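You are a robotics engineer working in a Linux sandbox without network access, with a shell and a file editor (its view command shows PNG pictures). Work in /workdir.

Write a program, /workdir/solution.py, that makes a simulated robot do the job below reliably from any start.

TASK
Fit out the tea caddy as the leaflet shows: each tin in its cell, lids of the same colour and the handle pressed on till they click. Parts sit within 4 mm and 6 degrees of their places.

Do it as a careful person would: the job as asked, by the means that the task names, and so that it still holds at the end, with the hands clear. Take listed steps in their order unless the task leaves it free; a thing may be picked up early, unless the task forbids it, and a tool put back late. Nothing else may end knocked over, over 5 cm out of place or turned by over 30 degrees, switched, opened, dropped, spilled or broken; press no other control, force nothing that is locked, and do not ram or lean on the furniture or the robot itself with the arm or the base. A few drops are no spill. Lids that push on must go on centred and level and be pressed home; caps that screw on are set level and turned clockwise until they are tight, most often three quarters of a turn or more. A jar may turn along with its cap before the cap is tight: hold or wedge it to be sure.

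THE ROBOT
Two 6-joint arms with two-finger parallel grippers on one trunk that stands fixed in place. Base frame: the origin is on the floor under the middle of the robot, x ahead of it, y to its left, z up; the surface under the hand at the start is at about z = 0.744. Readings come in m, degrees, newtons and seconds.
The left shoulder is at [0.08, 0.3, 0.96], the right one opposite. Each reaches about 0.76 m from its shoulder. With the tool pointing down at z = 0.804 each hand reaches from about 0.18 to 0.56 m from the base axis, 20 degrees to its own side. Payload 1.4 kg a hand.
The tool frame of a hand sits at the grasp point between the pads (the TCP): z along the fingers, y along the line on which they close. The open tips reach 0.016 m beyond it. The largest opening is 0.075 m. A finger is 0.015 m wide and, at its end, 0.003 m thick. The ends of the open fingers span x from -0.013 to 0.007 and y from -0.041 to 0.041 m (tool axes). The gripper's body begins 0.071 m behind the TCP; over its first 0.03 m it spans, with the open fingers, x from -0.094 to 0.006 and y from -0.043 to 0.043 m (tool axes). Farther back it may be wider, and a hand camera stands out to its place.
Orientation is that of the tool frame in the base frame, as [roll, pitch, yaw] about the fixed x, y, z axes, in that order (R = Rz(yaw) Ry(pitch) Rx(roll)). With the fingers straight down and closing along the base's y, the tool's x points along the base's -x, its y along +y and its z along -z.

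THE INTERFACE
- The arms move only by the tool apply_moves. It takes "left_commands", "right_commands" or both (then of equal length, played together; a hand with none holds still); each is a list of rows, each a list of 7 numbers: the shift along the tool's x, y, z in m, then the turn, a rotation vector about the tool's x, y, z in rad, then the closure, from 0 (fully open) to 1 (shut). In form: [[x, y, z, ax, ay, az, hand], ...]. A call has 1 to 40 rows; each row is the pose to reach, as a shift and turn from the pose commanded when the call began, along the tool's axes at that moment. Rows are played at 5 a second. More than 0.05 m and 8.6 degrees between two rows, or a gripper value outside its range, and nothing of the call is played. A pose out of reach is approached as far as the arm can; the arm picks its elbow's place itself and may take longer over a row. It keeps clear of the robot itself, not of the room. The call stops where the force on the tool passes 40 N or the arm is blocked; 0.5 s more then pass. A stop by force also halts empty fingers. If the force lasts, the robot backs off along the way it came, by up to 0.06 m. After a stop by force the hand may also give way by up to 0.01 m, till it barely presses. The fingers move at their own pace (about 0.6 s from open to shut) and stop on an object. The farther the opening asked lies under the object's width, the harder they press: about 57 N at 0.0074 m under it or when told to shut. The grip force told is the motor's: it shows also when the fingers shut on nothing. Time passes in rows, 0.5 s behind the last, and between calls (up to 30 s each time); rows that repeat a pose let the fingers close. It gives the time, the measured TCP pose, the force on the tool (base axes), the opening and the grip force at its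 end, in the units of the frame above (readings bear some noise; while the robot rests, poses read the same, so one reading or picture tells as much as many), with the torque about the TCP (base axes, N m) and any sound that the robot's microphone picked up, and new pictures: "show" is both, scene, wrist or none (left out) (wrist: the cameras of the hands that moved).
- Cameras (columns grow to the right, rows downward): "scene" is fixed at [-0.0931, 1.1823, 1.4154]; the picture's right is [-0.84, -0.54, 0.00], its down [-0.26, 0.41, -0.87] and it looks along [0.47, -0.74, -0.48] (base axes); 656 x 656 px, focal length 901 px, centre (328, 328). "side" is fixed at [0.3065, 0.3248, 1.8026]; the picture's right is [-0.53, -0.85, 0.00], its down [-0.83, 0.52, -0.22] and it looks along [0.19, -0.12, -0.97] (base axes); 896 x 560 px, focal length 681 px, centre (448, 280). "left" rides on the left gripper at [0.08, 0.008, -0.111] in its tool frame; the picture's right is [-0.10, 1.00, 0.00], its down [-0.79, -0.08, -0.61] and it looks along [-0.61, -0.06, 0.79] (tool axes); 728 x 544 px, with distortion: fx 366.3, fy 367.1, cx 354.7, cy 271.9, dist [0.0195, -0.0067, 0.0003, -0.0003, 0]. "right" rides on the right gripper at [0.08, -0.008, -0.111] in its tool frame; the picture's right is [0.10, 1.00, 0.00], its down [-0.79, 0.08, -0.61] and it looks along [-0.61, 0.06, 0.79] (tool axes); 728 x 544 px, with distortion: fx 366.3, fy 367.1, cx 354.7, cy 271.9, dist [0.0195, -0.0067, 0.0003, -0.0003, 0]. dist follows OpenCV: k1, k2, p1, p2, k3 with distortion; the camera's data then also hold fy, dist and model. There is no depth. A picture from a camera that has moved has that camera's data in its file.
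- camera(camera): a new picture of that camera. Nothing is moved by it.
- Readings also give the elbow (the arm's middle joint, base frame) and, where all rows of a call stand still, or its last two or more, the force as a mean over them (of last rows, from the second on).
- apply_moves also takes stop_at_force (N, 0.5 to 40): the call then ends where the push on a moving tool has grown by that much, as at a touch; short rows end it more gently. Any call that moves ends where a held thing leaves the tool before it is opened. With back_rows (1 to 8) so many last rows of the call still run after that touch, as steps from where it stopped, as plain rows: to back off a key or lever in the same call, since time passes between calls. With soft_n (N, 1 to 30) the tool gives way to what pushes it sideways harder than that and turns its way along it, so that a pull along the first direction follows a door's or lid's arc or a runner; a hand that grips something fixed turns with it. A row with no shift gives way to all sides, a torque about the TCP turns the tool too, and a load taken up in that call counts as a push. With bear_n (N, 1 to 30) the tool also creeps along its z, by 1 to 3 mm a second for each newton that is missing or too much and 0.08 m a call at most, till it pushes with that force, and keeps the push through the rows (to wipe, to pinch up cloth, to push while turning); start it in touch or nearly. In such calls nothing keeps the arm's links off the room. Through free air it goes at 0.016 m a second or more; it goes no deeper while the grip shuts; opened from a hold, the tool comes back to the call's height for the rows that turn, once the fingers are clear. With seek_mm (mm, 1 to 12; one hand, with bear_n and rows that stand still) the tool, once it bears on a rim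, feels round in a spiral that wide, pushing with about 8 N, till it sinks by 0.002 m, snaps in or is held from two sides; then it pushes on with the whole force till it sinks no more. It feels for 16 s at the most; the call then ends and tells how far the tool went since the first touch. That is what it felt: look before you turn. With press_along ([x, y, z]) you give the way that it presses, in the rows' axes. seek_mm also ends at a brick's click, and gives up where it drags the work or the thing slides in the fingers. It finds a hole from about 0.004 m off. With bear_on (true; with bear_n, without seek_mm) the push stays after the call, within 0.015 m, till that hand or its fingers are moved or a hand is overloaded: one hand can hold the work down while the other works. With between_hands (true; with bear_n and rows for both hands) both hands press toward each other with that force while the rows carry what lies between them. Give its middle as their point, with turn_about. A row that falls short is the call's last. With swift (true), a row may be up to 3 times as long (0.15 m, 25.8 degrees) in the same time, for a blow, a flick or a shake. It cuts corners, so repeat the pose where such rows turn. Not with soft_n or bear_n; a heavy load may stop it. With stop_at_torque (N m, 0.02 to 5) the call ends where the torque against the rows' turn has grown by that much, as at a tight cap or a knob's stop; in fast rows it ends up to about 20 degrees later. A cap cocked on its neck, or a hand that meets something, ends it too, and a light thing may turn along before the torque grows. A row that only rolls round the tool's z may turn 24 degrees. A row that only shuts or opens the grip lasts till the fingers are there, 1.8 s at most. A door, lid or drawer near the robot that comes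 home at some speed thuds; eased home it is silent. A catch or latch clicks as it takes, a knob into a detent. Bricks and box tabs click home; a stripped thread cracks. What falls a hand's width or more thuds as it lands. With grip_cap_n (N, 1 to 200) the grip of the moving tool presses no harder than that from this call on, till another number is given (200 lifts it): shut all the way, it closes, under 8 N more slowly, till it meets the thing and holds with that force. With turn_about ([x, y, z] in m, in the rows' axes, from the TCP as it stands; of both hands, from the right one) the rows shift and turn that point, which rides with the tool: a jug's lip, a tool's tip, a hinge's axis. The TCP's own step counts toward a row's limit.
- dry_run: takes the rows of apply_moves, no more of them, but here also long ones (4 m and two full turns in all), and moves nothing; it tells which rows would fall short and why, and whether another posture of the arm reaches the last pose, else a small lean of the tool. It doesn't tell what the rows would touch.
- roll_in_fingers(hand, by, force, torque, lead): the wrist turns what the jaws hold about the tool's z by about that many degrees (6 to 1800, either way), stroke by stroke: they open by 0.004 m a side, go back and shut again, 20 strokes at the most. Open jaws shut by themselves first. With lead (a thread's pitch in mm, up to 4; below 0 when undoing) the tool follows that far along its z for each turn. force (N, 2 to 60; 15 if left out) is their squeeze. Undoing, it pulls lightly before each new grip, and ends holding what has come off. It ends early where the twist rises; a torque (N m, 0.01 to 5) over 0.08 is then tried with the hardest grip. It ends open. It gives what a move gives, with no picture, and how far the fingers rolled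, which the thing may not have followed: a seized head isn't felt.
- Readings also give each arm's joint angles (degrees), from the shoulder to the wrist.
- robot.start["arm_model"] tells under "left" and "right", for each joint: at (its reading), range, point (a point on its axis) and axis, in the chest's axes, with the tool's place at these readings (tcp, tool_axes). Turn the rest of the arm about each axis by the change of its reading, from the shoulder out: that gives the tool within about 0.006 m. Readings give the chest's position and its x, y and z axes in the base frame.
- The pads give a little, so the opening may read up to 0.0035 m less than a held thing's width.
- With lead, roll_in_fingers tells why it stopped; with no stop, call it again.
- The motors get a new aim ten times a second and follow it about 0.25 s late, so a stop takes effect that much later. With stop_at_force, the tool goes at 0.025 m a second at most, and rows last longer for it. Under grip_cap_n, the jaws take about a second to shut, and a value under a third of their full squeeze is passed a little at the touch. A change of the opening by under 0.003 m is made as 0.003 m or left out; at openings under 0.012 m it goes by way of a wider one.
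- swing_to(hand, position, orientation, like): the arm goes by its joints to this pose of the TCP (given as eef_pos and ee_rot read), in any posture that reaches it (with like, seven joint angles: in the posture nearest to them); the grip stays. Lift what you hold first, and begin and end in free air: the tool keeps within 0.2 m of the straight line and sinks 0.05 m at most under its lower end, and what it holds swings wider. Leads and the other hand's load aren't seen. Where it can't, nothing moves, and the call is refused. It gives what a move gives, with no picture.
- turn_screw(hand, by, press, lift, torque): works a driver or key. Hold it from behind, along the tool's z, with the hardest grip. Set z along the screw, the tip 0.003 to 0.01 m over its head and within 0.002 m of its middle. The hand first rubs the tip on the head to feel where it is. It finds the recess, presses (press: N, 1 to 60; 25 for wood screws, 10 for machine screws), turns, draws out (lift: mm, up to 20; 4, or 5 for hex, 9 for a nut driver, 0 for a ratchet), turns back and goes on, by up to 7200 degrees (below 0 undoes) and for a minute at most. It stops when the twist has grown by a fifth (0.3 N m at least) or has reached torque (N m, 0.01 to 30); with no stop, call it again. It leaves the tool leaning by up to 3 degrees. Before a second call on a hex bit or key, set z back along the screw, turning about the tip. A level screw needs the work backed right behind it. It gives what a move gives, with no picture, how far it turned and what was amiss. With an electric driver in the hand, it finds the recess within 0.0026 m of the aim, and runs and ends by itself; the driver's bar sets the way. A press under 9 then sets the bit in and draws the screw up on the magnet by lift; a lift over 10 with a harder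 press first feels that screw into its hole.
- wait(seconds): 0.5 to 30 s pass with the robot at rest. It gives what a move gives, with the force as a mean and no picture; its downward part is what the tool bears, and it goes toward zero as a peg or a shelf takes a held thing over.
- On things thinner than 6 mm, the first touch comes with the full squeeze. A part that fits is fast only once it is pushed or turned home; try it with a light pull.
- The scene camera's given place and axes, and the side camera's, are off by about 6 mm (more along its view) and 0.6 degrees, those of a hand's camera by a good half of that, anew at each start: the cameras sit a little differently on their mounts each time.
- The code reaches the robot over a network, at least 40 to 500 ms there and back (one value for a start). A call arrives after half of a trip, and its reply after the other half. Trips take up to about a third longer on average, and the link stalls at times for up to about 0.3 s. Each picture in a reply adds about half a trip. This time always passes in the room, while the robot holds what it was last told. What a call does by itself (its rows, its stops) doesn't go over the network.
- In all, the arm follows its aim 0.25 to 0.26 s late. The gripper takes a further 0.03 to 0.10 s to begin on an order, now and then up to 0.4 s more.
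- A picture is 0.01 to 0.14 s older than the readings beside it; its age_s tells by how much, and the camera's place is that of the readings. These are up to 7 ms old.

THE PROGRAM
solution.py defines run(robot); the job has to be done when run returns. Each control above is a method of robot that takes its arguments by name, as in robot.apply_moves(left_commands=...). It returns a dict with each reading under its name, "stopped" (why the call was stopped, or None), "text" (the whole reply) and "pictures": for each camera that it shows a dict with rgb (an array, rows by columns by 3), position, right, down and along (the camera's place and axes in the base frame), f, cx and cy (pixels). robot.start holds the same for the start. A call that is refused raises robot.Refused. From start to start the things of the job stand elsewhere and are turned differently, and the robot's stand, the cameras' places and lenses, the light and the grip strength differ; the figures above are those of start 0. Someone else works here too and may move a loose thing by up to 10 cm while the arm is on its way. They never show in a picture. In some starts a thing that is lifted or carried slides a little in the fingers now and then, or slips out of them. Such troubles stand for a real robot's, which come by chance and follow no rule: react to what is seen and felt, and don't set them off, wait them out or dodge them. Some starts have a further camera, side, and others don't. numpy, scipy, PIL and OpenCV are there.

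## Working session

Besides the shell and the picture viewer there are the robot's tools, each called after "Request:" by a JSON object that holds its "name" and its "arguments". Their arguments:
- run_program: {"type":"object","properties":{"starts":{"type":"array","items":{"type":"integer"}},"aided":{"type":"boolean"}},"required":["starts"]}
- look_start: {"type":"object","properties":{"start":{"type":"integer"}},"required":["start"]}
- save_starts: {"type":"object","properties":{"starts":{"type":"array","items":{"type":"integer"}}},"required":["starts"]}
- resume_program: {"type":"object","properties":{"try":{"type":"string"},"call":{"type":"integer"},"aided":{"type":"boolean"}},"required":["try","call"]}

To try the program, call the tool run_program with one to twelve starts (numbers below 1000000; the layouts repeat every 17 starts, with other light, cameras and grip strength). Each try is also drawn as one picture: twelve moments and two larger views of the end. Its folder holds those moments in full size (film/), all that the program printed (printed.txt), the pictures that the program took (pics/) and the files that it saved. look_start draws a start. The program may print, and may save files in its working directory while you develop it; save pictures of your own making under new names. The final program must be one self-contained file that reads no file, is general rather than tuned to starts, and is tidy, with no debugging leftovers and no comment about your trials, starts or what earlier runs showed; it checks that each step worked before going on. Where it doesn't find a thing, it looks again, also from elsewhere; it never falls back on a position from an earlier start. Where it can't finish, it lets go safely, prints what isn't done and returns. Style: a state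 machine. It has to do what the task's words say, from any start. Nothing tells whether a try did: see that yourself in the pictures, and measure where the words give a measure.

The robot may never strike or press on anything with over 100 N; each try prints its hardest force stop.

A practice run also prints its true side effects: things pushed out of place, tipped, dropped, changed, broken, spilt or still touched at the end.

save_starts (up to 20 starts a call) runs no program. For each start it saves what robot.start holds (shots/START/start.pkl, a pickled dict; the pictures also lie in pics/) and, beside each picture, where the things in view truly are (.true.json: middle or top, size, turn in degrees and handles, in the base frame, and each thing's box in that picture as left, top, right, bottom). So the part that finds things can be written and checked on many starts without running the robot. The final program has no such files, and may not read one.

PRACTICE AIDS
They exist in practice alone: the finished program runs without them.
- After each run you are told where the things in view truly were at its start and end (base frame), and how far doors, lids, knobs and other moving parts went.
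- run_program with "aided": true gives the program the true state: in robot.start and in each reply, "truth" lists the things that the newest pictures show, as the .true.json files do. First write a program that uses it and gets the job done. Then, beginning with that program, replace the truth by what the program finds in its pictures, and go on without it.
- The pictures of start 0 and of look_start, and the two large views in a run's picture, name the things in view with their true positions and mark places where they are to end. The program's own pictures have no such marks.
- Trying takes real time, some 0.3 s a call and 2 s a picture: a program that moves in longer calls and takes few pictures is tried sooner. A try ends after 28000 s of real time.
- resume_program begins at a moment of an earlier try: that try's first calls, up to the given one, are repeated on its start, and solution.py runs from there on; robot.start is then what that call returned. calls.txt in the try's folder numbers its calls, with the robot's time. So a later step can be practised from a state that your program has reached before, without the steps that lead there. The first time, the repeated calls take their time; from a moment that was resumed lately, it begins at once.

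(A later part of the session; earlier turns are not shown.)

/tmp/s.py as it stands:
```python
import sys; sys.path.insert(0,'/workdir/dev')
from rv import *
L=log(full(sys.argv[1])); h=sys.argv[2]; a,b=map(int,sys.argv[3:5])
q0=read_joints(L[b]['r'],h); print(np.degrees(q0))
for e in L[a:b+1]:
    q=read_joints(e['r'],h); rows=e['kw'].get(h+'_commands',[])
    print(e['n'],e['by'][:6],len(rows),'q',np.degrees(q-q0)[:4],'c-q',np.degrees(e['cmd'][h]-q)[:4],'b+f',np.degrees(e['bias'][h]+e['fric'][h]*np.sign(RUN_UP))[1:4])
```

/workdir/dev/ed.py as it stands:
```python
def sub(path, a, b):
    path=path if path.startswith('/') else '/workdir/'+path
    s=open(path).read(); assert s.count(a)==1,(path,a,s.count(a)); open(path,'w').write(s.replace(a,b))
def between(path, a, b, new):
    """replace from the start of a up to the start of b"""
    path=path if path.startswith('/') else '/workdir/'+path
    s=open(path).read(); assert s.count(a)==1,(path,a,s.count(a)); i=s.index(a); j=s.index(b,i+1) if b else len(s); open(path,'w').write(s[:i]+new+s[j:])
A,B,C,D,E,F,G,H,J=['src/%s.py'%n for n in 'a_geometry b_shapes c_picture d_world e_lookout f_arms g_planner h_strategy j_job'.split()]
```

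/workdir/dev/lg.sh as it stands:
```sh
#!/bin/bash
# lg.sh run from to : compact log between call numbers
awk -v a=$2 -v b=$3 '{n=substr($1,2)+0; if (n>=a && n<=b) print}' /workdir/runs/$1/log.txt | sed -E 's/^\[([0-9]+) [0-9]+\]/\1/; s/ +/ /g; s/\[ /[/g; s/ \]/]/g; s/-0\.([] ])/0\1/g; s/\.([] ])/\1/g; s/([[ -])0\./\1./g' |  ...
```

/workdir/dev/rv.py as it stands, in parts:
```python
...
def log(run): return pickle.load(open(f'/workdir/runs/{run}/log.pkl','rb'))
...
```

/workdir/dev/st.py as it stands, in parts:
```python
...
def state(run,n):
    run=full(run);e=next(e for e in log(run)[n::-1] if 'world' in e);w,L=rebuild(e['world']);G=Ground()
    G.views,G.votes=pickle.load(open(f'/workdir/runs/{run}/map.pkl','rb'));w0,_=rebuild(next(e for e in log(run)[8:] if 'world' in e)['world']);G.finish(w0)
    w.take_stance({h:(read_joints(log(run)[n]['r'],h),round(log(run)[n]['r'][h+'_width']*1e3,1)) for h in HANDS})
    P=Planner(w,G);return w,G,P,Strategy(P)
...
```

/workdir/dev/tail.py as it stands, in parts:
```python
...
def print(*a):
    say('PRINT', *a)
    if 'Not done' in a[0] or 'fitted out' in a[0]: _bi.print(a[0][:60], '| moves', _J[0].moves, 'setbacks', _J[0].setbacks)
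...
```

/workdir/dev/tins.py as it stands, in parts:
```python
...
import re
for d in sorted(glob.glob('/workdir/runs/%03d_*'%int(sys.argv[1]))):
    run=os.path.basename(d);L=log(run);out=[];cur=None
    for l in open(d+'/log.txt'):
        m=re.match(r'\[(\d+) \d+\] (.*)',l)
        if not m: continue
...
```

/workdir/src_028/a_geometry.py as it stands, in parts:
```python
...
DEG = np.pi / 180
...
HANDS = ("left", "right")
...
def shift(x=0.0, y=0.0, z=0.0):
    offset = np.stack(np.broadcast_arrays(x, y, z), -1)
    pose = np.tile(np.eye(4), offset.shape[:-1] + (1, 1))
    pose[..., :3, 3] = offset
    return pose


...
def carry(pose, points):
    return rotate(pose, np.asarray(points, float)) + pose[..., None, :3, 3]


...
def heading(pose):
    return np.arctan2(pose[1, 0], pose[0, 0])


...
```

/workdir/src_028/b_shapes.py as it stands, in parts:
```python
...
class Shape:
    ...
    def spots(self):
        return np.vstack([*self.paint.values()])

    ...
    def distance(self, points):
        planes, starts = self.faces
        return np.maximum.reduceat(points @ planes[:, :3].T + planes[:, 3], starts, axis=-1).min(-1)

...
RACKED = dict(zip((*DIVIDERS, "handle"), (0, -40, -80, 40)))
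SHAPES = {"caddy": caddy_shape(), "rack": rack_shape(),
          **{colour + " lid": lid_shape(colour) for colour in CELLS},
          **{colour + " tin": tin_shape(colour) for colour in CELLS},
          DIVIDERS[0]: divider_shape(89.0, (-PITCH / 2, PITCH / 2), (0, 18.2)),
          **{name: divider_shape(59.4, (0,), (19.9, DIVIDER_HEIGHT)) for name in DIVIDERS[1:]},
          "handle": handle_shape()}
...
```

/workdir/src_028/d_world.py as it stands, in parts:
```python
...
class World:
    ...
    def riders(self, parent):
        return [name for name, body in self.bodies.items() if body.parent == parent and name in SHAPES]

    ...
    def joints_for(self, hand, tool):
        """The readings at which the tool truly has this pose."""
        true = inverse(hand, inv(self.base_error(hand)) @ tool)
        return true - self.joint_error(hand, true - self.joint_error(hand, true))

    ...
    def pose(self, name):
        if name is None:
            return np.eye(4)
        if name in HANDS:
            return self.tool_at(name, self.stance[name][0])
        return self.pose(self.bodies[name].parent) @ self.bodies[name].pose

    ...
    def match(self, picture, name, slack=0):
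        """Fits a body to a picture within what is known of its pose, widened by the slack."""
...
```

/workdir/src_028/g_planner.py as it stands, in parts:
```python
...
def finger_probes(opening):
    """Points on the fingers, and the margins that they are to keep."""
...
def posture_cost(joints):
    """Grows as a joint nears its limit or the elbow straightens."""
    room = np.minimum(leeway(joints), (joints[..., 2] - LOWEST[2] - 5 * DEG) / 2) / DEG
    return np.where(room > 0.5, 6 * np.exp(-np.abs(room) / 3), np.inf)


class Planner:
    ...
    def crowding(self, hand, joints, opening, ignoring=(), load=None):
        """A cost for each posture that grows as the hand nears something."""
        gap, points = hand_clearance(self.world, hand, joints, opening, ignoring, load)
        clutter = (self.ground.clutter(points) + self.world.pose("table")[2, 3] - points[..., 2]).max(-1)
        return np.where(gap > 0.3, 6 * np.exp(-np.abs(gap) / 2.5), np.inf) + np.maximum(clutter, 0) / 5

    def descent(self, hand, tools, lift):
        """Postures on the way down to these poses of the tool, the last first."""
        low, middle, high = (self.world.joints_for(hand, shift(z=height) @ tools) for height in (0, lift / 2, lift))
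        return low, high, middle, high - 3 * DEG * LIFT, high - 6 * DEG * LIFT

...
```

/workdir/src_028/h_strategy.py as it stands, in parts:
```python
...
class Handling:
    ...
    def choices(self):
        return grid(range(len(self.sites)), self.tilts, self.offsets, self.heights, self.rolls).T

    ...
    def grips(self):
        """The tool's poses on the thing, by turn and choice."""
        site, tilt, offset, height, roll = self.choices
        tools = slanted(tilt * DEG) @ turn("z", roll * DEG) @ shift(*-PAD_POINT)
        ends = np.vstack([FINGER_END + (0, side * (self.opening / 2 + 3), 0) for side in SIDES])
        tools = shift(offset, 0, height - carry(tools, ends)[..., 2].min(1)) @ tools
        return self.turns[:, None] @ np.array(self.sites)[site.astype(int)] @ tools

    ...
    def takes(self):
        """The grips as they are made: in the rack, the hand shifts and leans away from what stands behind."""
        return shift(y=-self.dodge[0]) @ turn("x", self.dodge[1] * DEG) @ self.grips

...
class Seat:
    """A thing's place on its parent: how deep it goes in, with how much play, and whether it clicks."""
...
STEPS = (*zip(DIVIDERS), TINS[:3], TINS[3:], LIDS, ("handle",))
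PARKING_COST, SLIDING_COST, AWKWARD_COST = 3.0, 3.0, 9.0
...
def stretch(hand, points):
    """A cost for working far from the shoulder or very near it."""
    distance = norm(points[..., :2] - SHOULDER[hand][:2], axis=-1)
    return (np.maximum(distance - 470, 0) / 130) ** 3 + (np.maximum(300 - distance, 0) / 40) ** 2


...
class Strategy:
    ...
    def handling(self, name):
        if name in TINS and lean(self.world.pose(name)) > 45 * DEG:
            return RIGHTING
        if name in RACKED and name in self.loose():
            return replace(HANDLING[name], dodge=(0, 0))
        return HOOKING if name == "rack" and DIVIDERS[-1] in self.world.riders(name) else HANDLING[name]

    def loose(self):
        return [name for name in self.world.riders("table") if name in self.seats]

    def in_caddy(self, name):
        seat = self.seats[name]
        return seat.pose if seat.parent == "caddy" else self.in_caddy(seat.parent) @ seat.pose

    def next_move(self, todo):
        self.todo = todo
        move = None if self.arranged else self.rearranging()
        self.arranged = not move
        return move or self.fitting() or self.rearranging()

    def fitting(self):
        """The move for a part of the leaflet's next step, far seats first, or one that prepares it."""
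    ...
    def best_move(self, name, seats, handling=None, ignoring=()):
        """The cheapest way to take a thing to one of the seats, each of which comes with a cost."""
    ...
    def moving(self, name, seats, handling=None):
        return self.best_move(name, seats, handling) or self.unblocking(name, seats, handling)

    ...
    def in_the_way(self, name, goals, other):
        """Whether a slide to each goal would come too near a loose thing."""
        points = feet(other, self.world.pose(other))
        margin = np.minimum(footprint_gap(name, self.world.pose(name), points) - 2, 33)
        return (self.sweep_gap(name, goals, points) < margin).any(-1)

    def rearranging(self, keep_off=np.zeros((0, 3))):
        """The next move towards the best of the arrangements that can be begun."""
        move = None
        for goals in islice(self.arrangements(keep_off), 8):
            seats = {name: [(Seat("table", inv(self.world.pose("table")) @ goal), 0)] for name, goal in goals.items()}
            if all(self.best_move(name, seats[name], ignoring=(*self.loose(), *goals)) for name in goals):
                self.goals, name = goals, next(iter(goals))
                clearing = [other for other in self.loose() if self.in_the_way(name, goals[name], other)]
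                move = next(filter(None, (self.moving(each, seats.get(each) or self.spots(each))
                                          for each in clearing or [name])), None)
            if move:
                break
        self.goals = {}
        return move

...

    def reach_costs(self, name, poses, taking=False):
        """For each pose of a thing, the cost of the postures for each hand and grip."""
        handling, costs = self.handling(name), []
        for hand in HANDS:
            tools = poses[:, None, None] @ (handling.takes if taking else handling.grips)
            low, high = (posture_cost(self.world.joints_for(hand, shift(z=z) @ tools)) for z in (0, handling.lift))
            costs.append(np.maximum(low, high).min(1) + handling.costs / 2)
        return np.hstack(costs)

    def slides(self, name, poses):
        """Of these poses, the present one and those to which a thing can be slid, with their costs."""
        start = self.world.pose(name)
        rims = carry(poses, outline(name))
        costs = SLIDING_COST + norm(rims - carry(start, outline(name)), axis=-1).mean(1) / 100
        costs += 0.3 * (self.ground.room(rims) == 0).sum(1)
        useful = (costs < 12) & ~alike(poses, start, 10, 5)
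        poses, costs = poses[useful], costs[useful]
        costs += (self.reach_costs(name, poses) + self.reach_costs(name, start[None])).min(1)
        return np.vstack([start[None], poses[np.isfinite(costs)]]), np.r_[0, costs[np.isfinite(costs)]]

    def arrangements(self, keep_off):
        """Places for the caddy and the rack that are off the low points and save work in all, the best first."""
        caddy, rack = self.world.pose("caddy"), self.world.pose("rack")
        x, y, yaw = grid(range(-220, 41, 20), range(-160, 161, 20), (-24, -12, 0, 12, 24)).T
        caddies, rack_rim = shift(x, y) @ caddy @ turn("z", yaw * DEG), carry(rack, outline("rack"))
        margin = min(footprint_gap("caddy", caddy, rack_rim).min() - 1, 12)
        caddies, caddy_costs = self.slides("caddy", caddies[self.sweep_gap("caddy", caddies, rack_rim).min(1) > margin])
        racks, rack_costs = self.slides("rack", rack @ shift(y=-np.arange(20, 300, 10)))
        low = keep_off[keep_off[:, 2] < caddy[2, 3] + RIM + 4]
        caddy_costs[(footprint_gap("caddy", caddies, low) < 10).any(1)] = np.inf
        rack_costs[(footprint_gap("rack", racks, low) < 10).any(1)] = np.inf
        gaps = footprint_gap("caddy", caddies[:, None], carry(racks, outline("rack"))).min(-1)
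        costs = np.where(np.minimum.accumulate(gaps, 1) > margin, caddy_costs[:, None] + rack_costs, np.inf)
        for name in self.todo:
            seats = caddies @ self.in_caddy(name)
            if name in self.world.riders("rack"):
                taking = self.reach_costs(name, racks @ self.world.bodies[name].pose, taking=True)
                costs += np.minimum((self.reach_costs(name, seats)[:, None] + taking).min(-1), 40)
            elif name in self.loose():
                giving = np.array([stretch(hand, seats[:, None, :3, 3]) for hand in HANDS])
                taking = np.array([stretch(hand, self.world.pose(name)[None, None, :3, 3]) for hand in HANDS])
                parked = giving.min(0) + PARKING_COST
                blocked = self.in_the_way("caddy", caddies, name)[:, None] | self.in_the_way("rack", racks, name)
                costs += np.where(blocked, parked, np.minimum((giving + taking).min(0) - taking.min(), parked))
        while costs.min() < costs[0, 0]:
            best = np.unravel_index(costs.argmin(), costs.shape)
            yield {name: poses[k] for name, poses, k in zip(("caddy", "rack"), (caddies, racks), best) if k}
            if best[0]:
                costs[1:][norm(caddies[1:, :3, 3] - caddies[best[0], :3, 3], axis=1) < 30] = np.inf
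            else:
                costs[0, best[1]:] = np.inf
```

View /workdir/v/a.png

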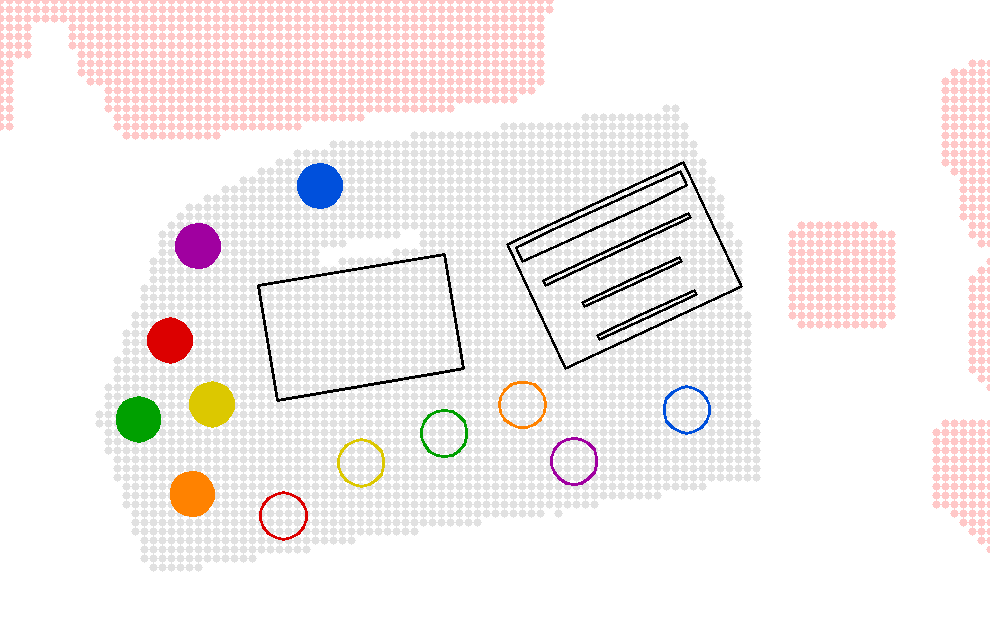

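```bash
cd /workdir; export OMP_NUM_THREADS=1; python - <<'E'
import sys; sys.path.insert(0,'/workdir/dev')
from st import *
w,G,P,S=state('28_12',40);S.todo=[n for s in STEPS for n in s]
name='long divider';H=S.handling(name)
a,b=S.reach_costs(name,(w.pose('caddy')@S.in_caddy(name))[None]),S.reach_costs(name,w.pose(name)[None],True);k=(a+b).argmin();print(k,len(H.costs),H.choices[:,k%len(H.costs)],a[0,k],b[0,k])
hand=HANDS[k//len(H.costs)];k%=len(H.costs)
for T,op,ig in ((w.pose(name)@H.takes[:,k],H.opening,tuple(set(w.riders('rack'))-{name})),(w.pose('caddy')@S.seats[name].pose@H.grips[:,k],H.parting,(name,))):
    for j in P.descent(hand,T,H.lift): print(j[0]/DEG,j[1]/DEG,posture_cost(j),P.crowding(hand,j,op,ig))
goals=next(S.arrangements(np.zeros((0,3))));S.goals=goals
print([(s.pose[:2,3],round(c,1)) for s,c in S.spots('blue lid')])
m=S.moving('blue lid',S.spots('blue lid'));print(m and m.cost)
S.goals={};m=S.next_move(S.todo);print(m and (m.name,m.cost))
E
```

```text
113 119 [  0.  50. -48.  22.   0.] 1.6387025176511616 1.9477855053400484
[-33.26  72.52 -45.27  14.76  20.39  27.86] [ -44.36   86.41  -71.96  122.95  -19.82 -167.21] [0.16  inf] [ inf 0.18]
[-33.19  68.5  -49.21  22.74  20.44  27.91] [ -44.3    83.03  -71.96  126.32  -19.86 -167.17] [0.31  inf] [0. 0.]
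[-33.23  70.18 -46.59  18.43  20.41  27.88] [ -44.33   84.72  -71.96  124.64  -19.84 -167.19] [0.2 inf] [0.16 0.  ]
[-33.19  65.5  -49.21  22.74  20.44  27.91] [ -44.3    80.03  -71.96  126.32  -19.86 -167.17] [0.31  inf] [0. 0.]
[-33.19  62.5  -49.21  22.74  20.44  27.91] [ -44.3    77.03  -71.96  126.32  -19.86 -167.17] [0.31  inf] [0. 0.]
[ -31.68   85.17  -71.95  114.92  -35.47 -140.45] [-0.95 49.57 -4.61 33.11 48.34 76.77] [inf  0.] [inf inf]
[ -31.62   80.35  -71.95  119.7   -35.51 -140.39] [-0.94 44.13 -7.77 41.72 48.34 76.78] [inf  0.] [0.   0.15]
[ -31.65   82.75  -71.95  117.32  -35.49 -140.42] [-0.95 46.66 -5.87 37.29 48.34 76.78] [inf  0.] [3.04  inf]
[ -31.62   77.35  -71.95  119.7   -35.51 -140.39] [-0.94 41.13 -7.77 41.72 48.34 76.78] [inf  0.] [0. 0.]
[ -31.62   74.35  -71.95  119.7   -35.51 -140.39] [-0.94 38.13 -7.77 41.72 48.34 76.78] [inf  0.] [0. 0.]
[(array([360., -10.]), np.float64(1.3)), (array([ 380., -170.]), np.float64(1.6)), (array([ 390., -210.]), np.float64(1.9)), (array([350.,  30.]), np.float64(2.1)), (array([350.,  80.]), np.float64(2.4)), (array([400., 250.]), np.float64(2.6)), (array([ 400., -260.]), np.float64(2.9)), (array([640., 250.]), np.float64(3.1)), (array([520., -10.]), np.float64(3.4)), (array([410., 210.]), np.float64(3.9)), (array([550., 300.]), np.float64(3.9)), (array([670., 270.]), np.float64(4.1)), (array([670., 120.]), np.float64(4.2)), (array([670.,  70.]), np.float64(4.6)), (array([510., 290.]), np.float64(4.9)), (array([ 420., -230.]), np.float64(5.1)), (array([700., 100.]), np.float64(5.4)), (array([680.,  30.]), np.float64(5.7)), (array([710.,  60.]), np.float64(6.6)), (array([680., -10.]), np.float64(7.2))]
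4.899795782753373
('blue lid', np.float64(4.899795782753373))
```

```bash
cd /workdir; export OMP_NUM_THREADS=1; python - <<'E'
import sys; sys.path.insert(0,'/workdir/dev')
from st import *
w,G,P,S=state('28_12',42);S.todo=[n for s in STEPS for n in s]
print('rack',w.pose('rack')[:3,3],{n:w.bodies[n].parent for n in RACKED})
for goals in islice(S.arrangements(np.zeros((0,3))),12):
    seats = {name: [(Seat("table", inv(w.pose("table")) @ goal), 0)] for name, goal in goals.items()}
    print({k:(v[:2,3].round(),round(heading(v)/DEG)) for k,v in goals.items()},[bool(S.best_move(k,seats[k],ignoring=(*S.loose(),*goals))) for k in goals],[o for o in S.loose() for k in goals if S.in_the_way(k,goals[k],o)])
for name in RACKED:
    a,b=S.reach_costs(name,(w.pose('caddy')@S.in_caddy(name))[None]),S.reach_costs(name,w.pose(name)[None],True);print(name,(a+b).min())
m=S.next_move(S.todo);print(m and (m.name,m.cost))
E
```

```text
rack [ 633.18 -131.57  744.15] {'long divider': 'rack', 'first short divider': 'rack', 'second short divider': 'rack', 'handle': 'rack'}
long divider 3.8972146925760827
first short divider 3.472675033684614
second short divider 2.4717313797114864
handle inf
None
```

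```bash
cd /workdir/dev; export OMP_NUM_THREADS=1; python - <<'E'
from ed import *
sub(H,"return move or self.fitting() or self.rearranging()","return move or self.fitting() or self.rearranging(urgency=10)")
sub(H,"def rearranging(self, keep_off=np.zeros((0, 3))):","def rearranging(self, keep_off=np.zeros((0, 3)), urgency=1):")
sub(H,"self.arrangements(keep_off), 8)","self.arrangements(keep_off, urgency), 8)")
sub(H,'''    def arrangements(self, keep_off):
        """Places for the caddy and the rack that are off the low points and save work in all, the best first."""
''','''    def arrangements(self, keep_off, urgency):
        """Places for the caddy and the rack that are off the low points and save work in all, the best first.

        The work for the next part counts as many times as the urgency says.
        """
''')
between(H,'''        for name in self.todo:
            seats = caddies''','''        while costs.min() <''','''        for name in self.todo:
            seats, weight = caddies @ self.in_caddy(name), urgency if name == self.todo[0] else 1
            if name in self.world.riders("rack"):
                taking = self.reach_costs(name, racks @ self.world.bodies[name].pose, "rack")
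                costs += weight * np.minimum((self.reach_costs(name, seats, "caddy")[:, None] + taking).min(-1), 40)
            elif name in self.loose():
                giving = np.array([stretch(hand, seats[:, None, :3, 3]) for hand in HANDS])
                taking = np.array([stretch(hand, self.world.pose(name)[None, None, :3, 3]) for hand in HANDS])
                parked = giving.min(0) + PARKING_COST
                blocked = self.in_the_way("caddy", caddies, name)[:, None] | self.in_the_way("rack", racks, name)
                costs += weight * np.where(blocked, parked, np.minimum((giving + taking).min(0) - taking.min(), parked))
''')
between(H,"    def reach_costs(","    def slides(",'''    def reach_costs(self, name, poses, holder=None):
        """For each pose of a thing, the cost of the postures for each hand and each grip that its holder leaves room for."""
        handling, costs, cramped = self.handling(name), [], False
        grips, opening = (handling.takes, handling.opening) if holder == "rack" else (handling.grips, handling.parting)
        if holder:
            points, margins = finger_probes(opening)
            points = carry((self.world.bodies[name].pose if holder == "rack" else self.in_caddy(name)) @ grips, points)
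            cramped = (np.minimum(SHAPES[holder].distance(points), points[..., 2]) < margins + 0.5).any(-1)
        for hand in HANDS:
            low, high = (posture_cost(self.world.joints_for(hand, shift(z=z) @ poses[:, None, None] @ grips))
                         for z in (0, handling.lift))
            costs.append(np.where(cramped, np.inf, np.maximum(low, high)).min(1) + handling.costs / 2)
        return np.hstack(costs)

''')
E
cd ..; python - <<'E'
import sys; sys.path.insert(0,'/workdir/dev')
from st import *
for n in (8,42):
  for u in (1,10):
    w,G,P,S=state('28_12',n);S.todo=[n for s in STEPS for n in s]
    print(n,u,[{k:(v[:2,3].round(),round(heading(v)/DEG)) for k,v in goals.items()} for goals in islice(S.arrangements(np.zeros((0,3)),u),2)])
E
dev/lg.sh 028_start27 390 460 110 | grep -v " go \|fingers"
```

```text
8 1 [{'rack': (array([ 619., -137.]), -65)}, {'rack': (array([ 628., -133.]), -65)}]
8 10 [{'caddy': (array([416.,  48.]), 124), 'rack': (array([ 574., -158.]), -65)}, {'caddy': (array([396.,  88.]), 88), 'rack': (array([ 565., -162.]), -65)}]
42 1 []
42 10 [{'caddy': (array([416.,  48.]), 124), 'rack': (array([ 570., -161.]), -65)}, {'caddy': (array([396.,  88.]), 88), 'rack': (array([ 570., -161.]), -65)}]
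390 look rl ca yeL yeT 10 [.3 .1 0] lean [-.1 -.1]
390 == MOVE blue lid right -> blue tin cost 4.3 tilt 49 from [732 -198] to [507 121]
390 REACH
393 look r blL 1 
393 GRIP
394 settle 1 2 [.3 -1.1 .5 .1 0 -.3]
395 settle 0 1.50 [.9 .4 1.2 .1 -.1 -.1]
396 LIFT
397 CARRY
399 look r ca blL blT 6 [7.6 -1.2 28.3] lean [0 -.2]
399 ENTER
400 settle 1 3 [-1.1 2.9 .3 -.1 -.1 -.2]
401 settle 1 .70 [-1.6 0 -4.9 -.1 .2 -.5]
402 look r ca blL blT 6 [2.6 -1.1 16.3] lean [-.3 -.3]
403 settle 1 .70 [-1.3 .4 -4.6 -.1 .1 -.5]
404 look r ca blL blT 6 [1 .1 14.5] lean [-.1 -.2]
404 settle 0 .70 [-1.6 .1 -4.9 -.1 .1 -.5]
405 dip [-.6 -.2 6.7] lean [.6 -.1]
406 look r ca blL blT 6 [-.7 -.3 8.6] lean [0 -.2]
407 push [0 0 -3] felt [-1.0, -.4, 4.9] [-1 -.3 6.3] lean [.1 -.2]
408 look r ca blL blT 5 [-.7 -.4 8.3] lean [-.2 -.2]
409 settle 0 .70 [-1.4 .2 -6 -.1 .4 -.5]
410 dip [-1 -.5 6.4] lean [-.1 -.2]
411 look r ca blL blT 5 [-.4 -.3 8.3] lean [-.5 -.2]
412 push [0 0 -3] felt [-4.3, -4.4, 5.1] [-1 -.5 6.1] lean [-.3 -.2]
413 look r ca blL blT 5 [-.3 -.4 8.1] lean [-.5 -.2]
416 settle 2 .70 [-1.6 .7 -4.1 0 .1 -.7]
417 look r ca blL blT 6 [2.3 .9 14.9] lean [-.1 -.2]
418 settle 1 .70 [-1.9 -.5 -4.8 -.1 .2 -.7]
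419 look r ca blL blT 6 [1.9 2.4 14.9] lean [-.2 -.3]
421 settle 2 .70 [-1.7 -.8 -4.3 0 .3 -.2]
422 look r ca blL blT 6 [1.3 2.5 13.9] lean [-.4 -.1]
423 settle 1 .70 [-1.9 -.7 -4.3 0 .2 -.2]
424 look r ca blL blT 6 [1.5 2.2 13.9] lean [-.4 -.1]
425 dip [-.7 1.7 6.7] lean [.3 0]
426 look r ca blL blT 6 [.2 2 8.3] lean [0 0]
427 push [0 0 -3] felt [-.5, -1.2, 4.5] [-.5 1.9 6.2] lean [.2 0]
428 look r ca blL blT 6 [.3 2.1 8.3] lean [-.1 0]
432 settle 3 .70 [-.9 -.2 -4.2 .1 .2 .1]
433 look r ca blL blT 6 [1 -1.4 14.9] lean [-.4 0]
433 settle 0 .70 [-1.5 .1 -5.3 0 .2 .2]
434 dip [-.8 -1.8 6.9] lean [.3 .2]
435 look r ca blL blT 6 [-.5 -1.6 8.5] lean [0 .1]
436 push [0 0 -3] felt [-2.0, -2.2, 4.9] [-1.2 -1.5 6.1] lean [.2 .1]
437 look r ca blL blT 6 [-.5 -1.7 8.5] lean [-.2 0]
438 RECOVER
438 RETRY
439 CARRY
442 look lr ca blL blT 9 [-.8 .7 26.5] lean [-.1 .5]
442 ENTER
443 settle 1 3 [.2 -.6 .2 .3 0 .1]
444 settle 1 .70 [-.7 -.7 -4.1 .2 0 .1]
445 look lr ca blL blT 9 [-1.6 -1.2 15.8] lean [-.1 .7]
447 settle 2 .70 [-.9 -.5 -4.4 .3 .2 .3]
448 look lr ca ra blL blT 10 [1.5 -.4 15.8] lean [-.3 .8]
448 settle 0 .70 [-2.1 -.2 -6.2 .4 .3 .3]
449 dip [-1 .2 6.6] lean [.6 .6]
450 look lr ca blL blT 8 [-.4 .3 7.9] lean [.9 .7]
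451 push [0 0 -3] felt [-5.4, -5.2, 4.0] [-2.5 .8 .3] lean [1.6 .5]
452 look lr ca blT 7 [-1.1 -.1 2] lean [1.4 .7]
452 LOWER
452 PRESS
453 push [0 0 -6] felt [-2.5, -2.1, 8.4] [-2.1 .5 -1.8] lean [1.8 .5]
454 push [0 0 -13] felt [1.0, .7, 14.3] [-4.7 1.4 -7.4] lean [2.6 .1]
455 REPLY None ['heard: snap']
455 push [0 0 -19] felt [.6, 1.4, 21.6] [-7.9 3.4 -14.2] lean [3.3 -.4]
455 RELEASE
456 push [0 0 0] felt [-.1, -.3, 2.4] [-1.8 1.5 -2] lean [1.7 .2]
458 CHECK
459 look rl ca ra blL blT 10 [.4 .2 .2] lean [0 0]
459 == MOVE orange lid left -> orange tin cost 2.8 tilt 14 from [276 -169] to [492 67]
459 REACH
```

```bash
cd /workdir; export OMP_NUM_THREADS=1; cat > dev/lids.py <<'E'
"""lids.py run [mintilt]: for each lid move: grip tilt; at each look after a dip: true offset along/across the hold, true tilt, height"""
import sys,os; sys.path.insert(0,'/workdir/dev')
from rv import *
import re
for d in sorted(glob.glob('/workdir/runs/%03d_*'%int(sys.argv[1]))):
    run=os.path.basename(d);L=log(run);out=[];cur=None
    for l in open(d+'/log.txt'):
        m=re.match(r'\[(\d+) \d+\] (.*)',l)
        if not m: continue
        n,t=int(m[1]),m[2]
        if t.startswith('== MOVE'):
            cur=re.match(r'== MOVE (\w+) lid (\w+) -> \w+ tin.*tilt (\d+)',t)
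            if cur: out.append([int(cur[3]),'%s%s@%d:'%(cur[1][0],cur[3],n)])
        if cur and t.startswith('  dip') and n+1<len(L):
            e=L[n+1];tr={x['name']:x for x in e['r'].get('truth') or []};a,b=tr.get(cur[1]+' tin lid'),tr.get(cur[1]+' tea tin')
            if a and b:
                v=e['poses'][cur[1]+' lid'][:3,:3].T@(np.array(a['centre'])-b['centre'])*1e3;r=inv(e['poses'][cur[1]+' lid'])@e['poses'][cur[1]+' tin']@shift(z=71)
                out[-1].append('(%.0f,%.0f,%.0f|%d~%.0f)'%(v[0],v[1],v[2]-33.5,a['tilt'],-r[0,3]))
            else: out[-1].append('?')
    print(run[4:],' '.join(''.join(o[1:]) if o[0]>=int(sys.argv[2]) or len(o)>3 else str(o[0]) for o in out).replace('-0','0'))
E
python dev/lids.py 28 30; python dev/lids.py 25 30
```

```text
start10 6 9 6 6 6 4 b34@576:(-3,-1,9|0~1)(-2,-3,10|0~-2)(-1,1,8|1~0)
start12 
start13 6 6 6 1 6 o49@514:(12,1,9|1~-1)(12,0,9|3~0)(12,4,9|1~0)(12,1,9|3~0)(1,0,3|1~0)
start16 24 24 29 19 y49@525:(15,2,10|2~3)(14,2,8|2~1)(14,2,8|2~1)(15,0,9|2~2)(13,1,8|2~1)(12,1,8|2~1)(12,2,8|2~0)(13,-1,9|2~0)(17,2,13|2~3)(9,-1,33|6~1)(-3,0,50|9~-1)(-65,97,-25|9~-61) 6 r19@739:(-1,-1,9|1~-1)(0,-1,4|1~0) 4
start22 24 16 6 6 24 6
start27 g19@297:(-2,0,10|0~-1)(0,1,8|1~0) 24 24 b49@390:(-2,1,8|1~-1)(-2,1,9|1~0)(-2,3,8|1~0)(-3,-2,9|1~0)(0,0,8|0~0) 14 6
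start36 6 6 9 29 4 1
start42 14 6 y6@485:(1,-3,9|1~0)(-1,-1,8|0~0) 9 6 6
start43 6 6 6 6 6 6 29
start6 g19@370:(-1,0,9|1~-1)(-1,0,8|0~0) 1 6 1 9 b49@555:(-1,0,8|0~0)
start69 6 6 6 4 4 4
start70 24 p44@470:(1,0,3|0~0) 6 9 6 6
start0 6 6 4 6 29 1
start1 4 4 4 9 9 1
start10 6 19 6 b49@469: b49@492: b49@508: b49@538: b49@542: b49@546: b49@550: b49@554:
start14 19 24 29 4 6 o44@614:(-3,1,2|1~-2)
start15 14 b39@293: b49@295:(-1,0,8|0~0) 4 9 6 1
start22 24 16 6 6
start28 11 4 y34@332:(-1,0,4|1~0) 9 o34@381:(0,0,4|1~0) 1
start3 24 9 6 1 6 1
start4 19 4 29 6 9 6
start70 
start8 g6@349:(1,-2,9|1~0)(1,-1,2|1~0) 24 6 6 6 6
start9 1 6 b34@572:? 11 11
```

```bash
cd /workdir; export OMP_NUM_THREADS=1; dev/lg.sh 028_start13 514 532 110 | grep -v " go "; dev/lg.sh 028_start16 525 545 110 | grep -v " go "; python dev/zv.py 28_13:523:h:orli:0 28_13:527:h:orli 28_16:535:h:yeli:0 28_16:540:h:yeli
```

```text
514 look rl ca ra 3 [-2.1 -3.5 0 -2.3 5.6 0] lean [0 0]
514 == MOVE orange lid right -> orange tin cost 4.9 tilt 49 from [739 -174] to [406 21]
514 REACH
517 look r orL 1 
517 GRIP
519 settle 2 2 [-.1 -1.1 -1.9 -.1 .1 -.1]
520 settle 0 1.50 [.7 -1.1 1 -.1 0 -.1]
521 fingers .00 50.50 52.20
521 LIFT
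522 CARRY
524 look r ca ra orL orT 8 [-6.5 -1.7 32.2] lean [-.9 .3]
524 ENTER
525 settle 1 3 [.5 1.6 2 .5 -.1 1.1]
527 settle 2 .70 [-2.3 -.5 -5.1 -.2 .4 .1]
528 look r ca ra orL orT 7 [-1.2 2.1 15.1] lean [-.1 -.7]
532 settle 4 .70 [-2 -.5 -5.5 .1 .3 .2]
525 look rl ca blL blT 12 [.4 0 0] lean [-.1 -.1]
525 == MOVE yellow lid right -> yellow tin cost 4.4 tilt 49 from [663 -108] to [479 74]
525 REACH
528 look r ca yeL 2 
528 GRIP
531 settle 3 2 [-.7 0 -.3 .2 0 .1]
532 settle 0 1.50 [-.9 .1 .5 .2 0 .1]
533 fingers .00 49.30 51.20
533 LIFT
534 CARRY
536 look r ca yeL yeT 6 [-12.1 -.9 33.4] lean [-2.8 -.9]
536 ENTER
538 settle 2 3 [.2 -.3 1.6 -.3 -.2 .1]
540 settle 2 .70 [-.7 -.2 -5.8 -.4 .3 .1]
541 look r ca yeL yeT 7 [.3 .3 15.8] lean [-.7 -.7]
542 settle 1 .70 [-2 -.3 -5.5 -.4 .2 0]
543 look r ca yeL yeT 6 [1.6 .5 15.2] lean [-.5 -.8]
543 settle 0 .70 [-1.8 -.3 -5.6 -.4 .3 0]
544 dip [2.9 .6 14.1] lean [-.7 -.8]
545 look r ca yeL yeT 7 [2.9 .6 15] lean [-.8 -.8]
28_13:523:h:orli:0 524 0.59/0.75/12; 28_13:527:h:orli 528 0.60/0.83/1; 28_16:535:h:yeli:0 536 0.48/0.79/13; 28_16:540:h:yeli 541 0.57/0.94/0; 
```

View /workdir/v/a.png

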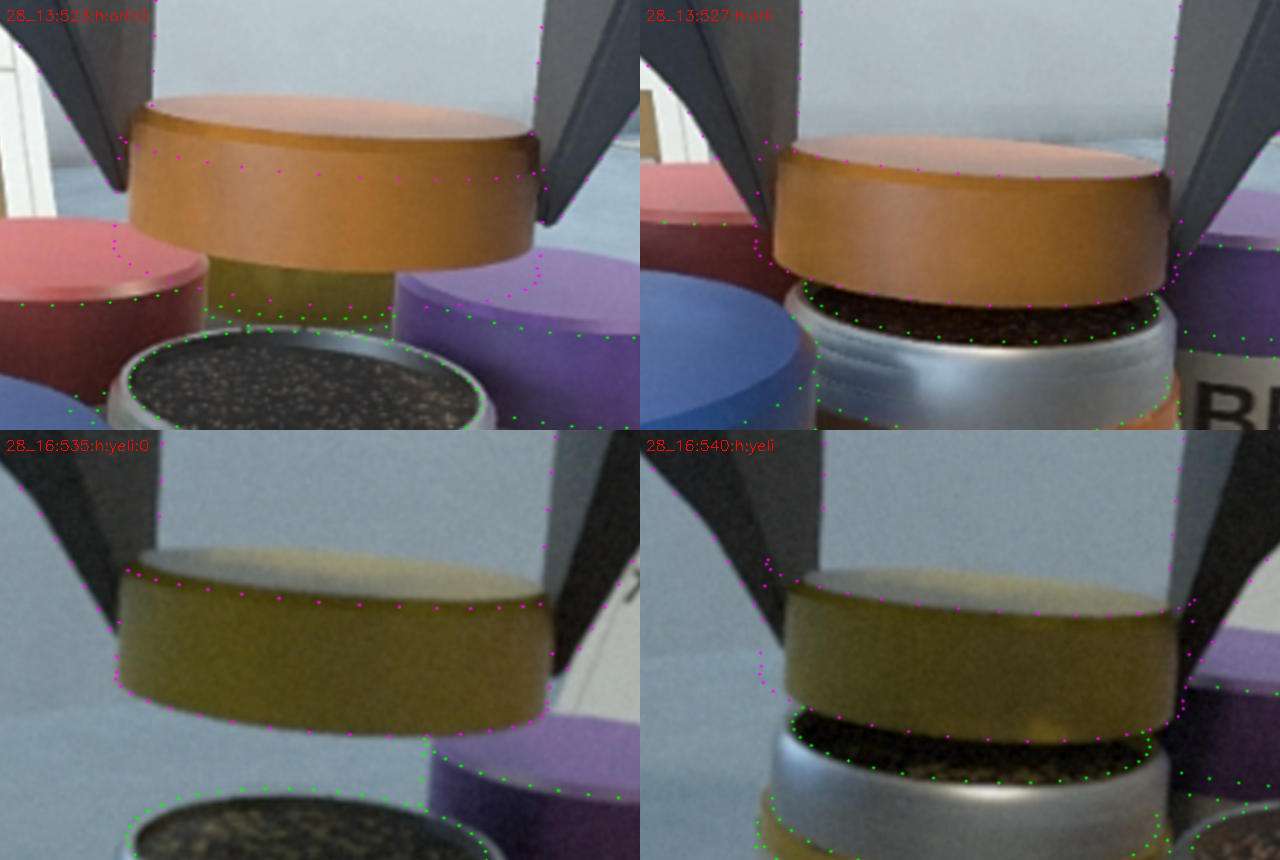

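```bash
cd /workdir; sed -n 1,150p src/b_shapes.py
```

```text
# ---------------------------------------------------------------- shapes

EDGE_SPACING = 4.0


class Shape:
    """Convex solids and what shows of them: lines, rings (radius, z), flanks (radius, z0, z1), spots of paint."""

    def __init__(self, solids, lines=(), rings=(), flanks=(), paint=None):
        self.solids = [np.array(solid, float) for solid in solids]
        self.lines, self.rings, self.flanks, self.paint = lines, rings, flanks, paint or {}
        corners = np.vstack(self.solids)
        self.low, self.high = corners.min(0), corners.max(0)
        self.middle = (self.low + self.high) / 2
        self.radius = norm(corners - self.middle, axis=1).max()

    @staticmethod
    def sample(lines):
        samples = [np.zeros((0, 6))]
        for start, end in np.array(lines, float).reshape(-1, 2, 3):
            count = max(1, int(norm(end - start) / EDGE_SPACING))
            share = (np.arange(count)[:, None] + 0.5) / count
            samples.append(np.c_[start + share * (end - start), np.tile(unit(end - start), (count, 1))])
        return np.vstack(samples)

    @cached_property
    def fixed_edges(self):
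        angle = np.arange(0, 360, 9) * DEG
        cos, sin, zero = np.cos(angle), np.sin(angle), 0 * angle
        return np.vstack([self.sample(self.lines)]
                         + [np.c_[radius * cos, radius * sin, z + zero, -sin, cos, zero] for radius, z in self.rings])

    @cached_property
    def spots(self):
        return np.vstack([*self.paint.values()])

    def edges(self, eye):
        """Points and directions of the edges as seen from the eye."""
        lines = []
        for (radius, bottom, top), side in product(self.flanks, SIDES):
            if norm(eye[:2]) > radius:
                angle = np.arctan2(eye[1], eye[0]) + side * np.arccos(radius / norm(eye[:2]))
                lines.append([(radius * np.cos(angle), radius * np.sin(angle), z) for z in (bottom, top)])
        return np.vstack([self.fixed_edges, self.sample(lines)])

    @cached_property
    def faces(self):
        planes = [np.unique(ConvexHull(solid).equations.round(5), axis=0) for solid in self.solids]
        return np.vstack(planes), np.cumsum([0] + [len(p) for p in planes[:-1]])

    def distance(self, points):
        planes, starts = self.faces
        return np.maximum.reduceat(points @ planes[:, :3].T + planes[:, 3], starts, axis=-1).min(-1)

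    def hides(self, points, eye, margin):
        planes, starts = self.faces
        outside = points @ planes[:, :3].T + planes[:, 3] - margin
        rate = (eye - points) @ planes[:, :3].T + 1e-9
        crossing = -outside / rate
        enter = np.maximum.reduceat(np.where(rate < 0, crossing, 0), starts, axis=1)
        leave = np.minimum.reduceat(np.where(rate > 0, crossing, 1), starts, axis=1)
        return (np.maximum(enter, 0) < np.minimum(leave, 1)).any(1)


def box(x, y, z):
    """Corners of a box; a single number stands for a span to both sides of zero."""
    return grid(*[(-span, span) if np.isscalar(span) else span for span in (x, y, z)])


def wires(corners):
    corners = np.unique(corners, axis=0)
    return [(a, b) for k, a in enumerate(corners) for b in corners[:k] if (a != b).sum() == 1]


def drum(*rings):
    angles = np.arange(0, 360, 20) * DEG
    return np.array([(radius * np.cos(a), radius * np.sin(a), z) for radius, z in rings for a in angles])


RIM, FLOOR, PITCH = 44.0, 6.0, 59.2
RACK_TOP, RACK_FLOOR = 17.8, 5.0
DIVIDER_HEIGHT, TIN_HEIGHT, LID_HEIGHT, GRIP_HEIGHT = 38.0, 71.1, 14.0, 101.2


def caddy_shape():
    length, width, inner_length, inner_width, groove, depth = 105.0, 64.5, 86.4, 56.9, 3.15, 3.5
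    solids = [box(length, width, (0, FLOOR))]
    lines = wires(box(length, width, (0, RIM))) + wires(box(inner_length, inner_width, (FLOOR, FLOOR)))
    for side in SIDES:
        solids += [box(length, (side * inner_width, side * width), (0, RIM)),
                   box((side * inner_length, side * length), width, (0, RIM))]
        lines += wires(box((side * 96.0, side * 101.4), 8.8, (RIM, RIM)))
        along = [-inner_length, *(x * PITCH / 2 + dx * groove for x, dx in product(SIDES, SIDES)), inner_length]
        across = [-inner_width, -groove, groove, inner_width]
        for stops, inward in (([(x, side * inner_width, RIM) for x in along], (0, side * depth, 0)),
                              ([(side * inner_length, y, RIM) for y in across], (side * depth, 0, 0))):
            stops = np.array(stops)
            lines += [*stops.reshape(-1, 2, 3), *(stops[1:-1] + inward).reshape(-1, 2, 3)]
            lines += [(stop, (*stop[:2], FLOOR)) for stop in stops[1:-1]]
    return Shape(solids, lines, paint={"wood": grid(range(-96, 97, 32), range(-60, 61, 30), [RIM])})


def rack_shape():
    plate = box(108.1, (-95.9, 56.2), (0, RACK_TOP))
    paint = {"wood": grid(range(-54, 55, 18), (-80, -40, 0), [RACK_FLOOR + DIVIDER_HEIGHT]),
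             "dark": np.vstack([grid((-100, -80, 80, 100), range(-88, -20, 20), [RACK_TOP]),
                                grid(range(-60, 61, 30), [-90], [RACK_TOP])])}
    return Shape([plate], wires(plate) + wires(box(102, (31.3, 49.2), (RACK_TOP, RACK_TOP))), paint=paint)


def divider_shape(length, notches, web):
    """A board with notches at the given places; the web is the span of height that they leave."""
    stops = [-length, *(x + side * 3.1 for x, side in product(notches, SIDES)), length]
    spans = [web if k % 2 else (0, DIVIDER_HEIGHT) for k in range(len(stops) - 1)]
    lower, upper = ([(x, span[k]) for *ends, span in zip(stops, stops[1:], spans) for x in ends] for k in (0, 1))
    outline = [corner for corner in lower + upper[::-1] if (lower + upper).count(corner) == 1]
    lines = [((x0, y, z0), (x1, y, z1))
             for (x0, z0), (x1, z1) in zip(outline, outline[1:] + outline[:1]) for y in (-2.5, 2.5)]
    return Shape([box(ends, 2.5, span) for *ends, span in zip(stops, stops[1:], spans)],
                 lines + [((x, -2.5, z), (x, 2.5, z)) for x, z in outline],
                 paint={"wood": grid(np.linspace(4 - length, length - 4, 6), (-2.5, 2.5), (4, 19, 34))})


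def handle_shape():
    legs = [box((side * 96.7, side * 100.7), 8, (0, GRIP_HEIGHT + 2)) for side in SIDES]
    bar, grip = (box(x, y, (GRIP_HEIGHT - z, GRIP_HEIGHT + z)) for x, y, z in ((100.7, 8, 2), (49.3, 8.9, 6.4)))
    return Shape([*legs, bar, grip], [line for solid in (*legs, bar, grip) for line in wires(solid)],
                 paint={"brown": np.vstack([grid(range(-44, 45, 11), (-8.9, 8.9), [GRIP_HEIGHT]),
                                            grid(range(-44, 45, 11), [0], [GRIP_HEIGHT + 6.4])])})


def tin_shape(colour):
    body = drum((25.2, 0), (25.2, 60.5), (23.6, 61.6))
    neck = drum((23.6, 61.6), (23.6, 68), (22, TIN_HEIGHT))
    return Shape([body, neck], rings=[(25.2, 1), (25.2, 40.3), (25.2, 58.6), (23.6, 61.6), (21.75, TIN_HEIGHT)],
                 flanks=[(25.2, 1, 58)], paint={colour: drum((25.2, 6), (25.2, 20), (25.2, 34))})


def lid_shape(colour):
    return Shape([drum((25.7, 0), (25.7, 12.7), (24.3, LID_HEIGHT))], rings=[(25.7, -0.3), (25.7, 12.7)],
                 flanks=[(25.7, 0, 12)], paint={colour: drum((22, LID_HEIGHT), (12, LID_HEIGHT), (25.7, 7))})


def gripper_shape(opening):
    """A finger's corners are given as x, the distance behind the pad's face, and z."""
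    tip, knee, hip = (7.05, 2.85, 15.9), (7.15, 7.6, -11.15), (7.5, 25.1, -53.9)
    heel, ankle, root = (-3.85, 0, 15.9), (-16.65, 0, 2.1), (-50.05, 2.25, -35)
    waist = [knee, (7, 0, -11), (-28, 1, -11), (-28, 7, -11)]
```

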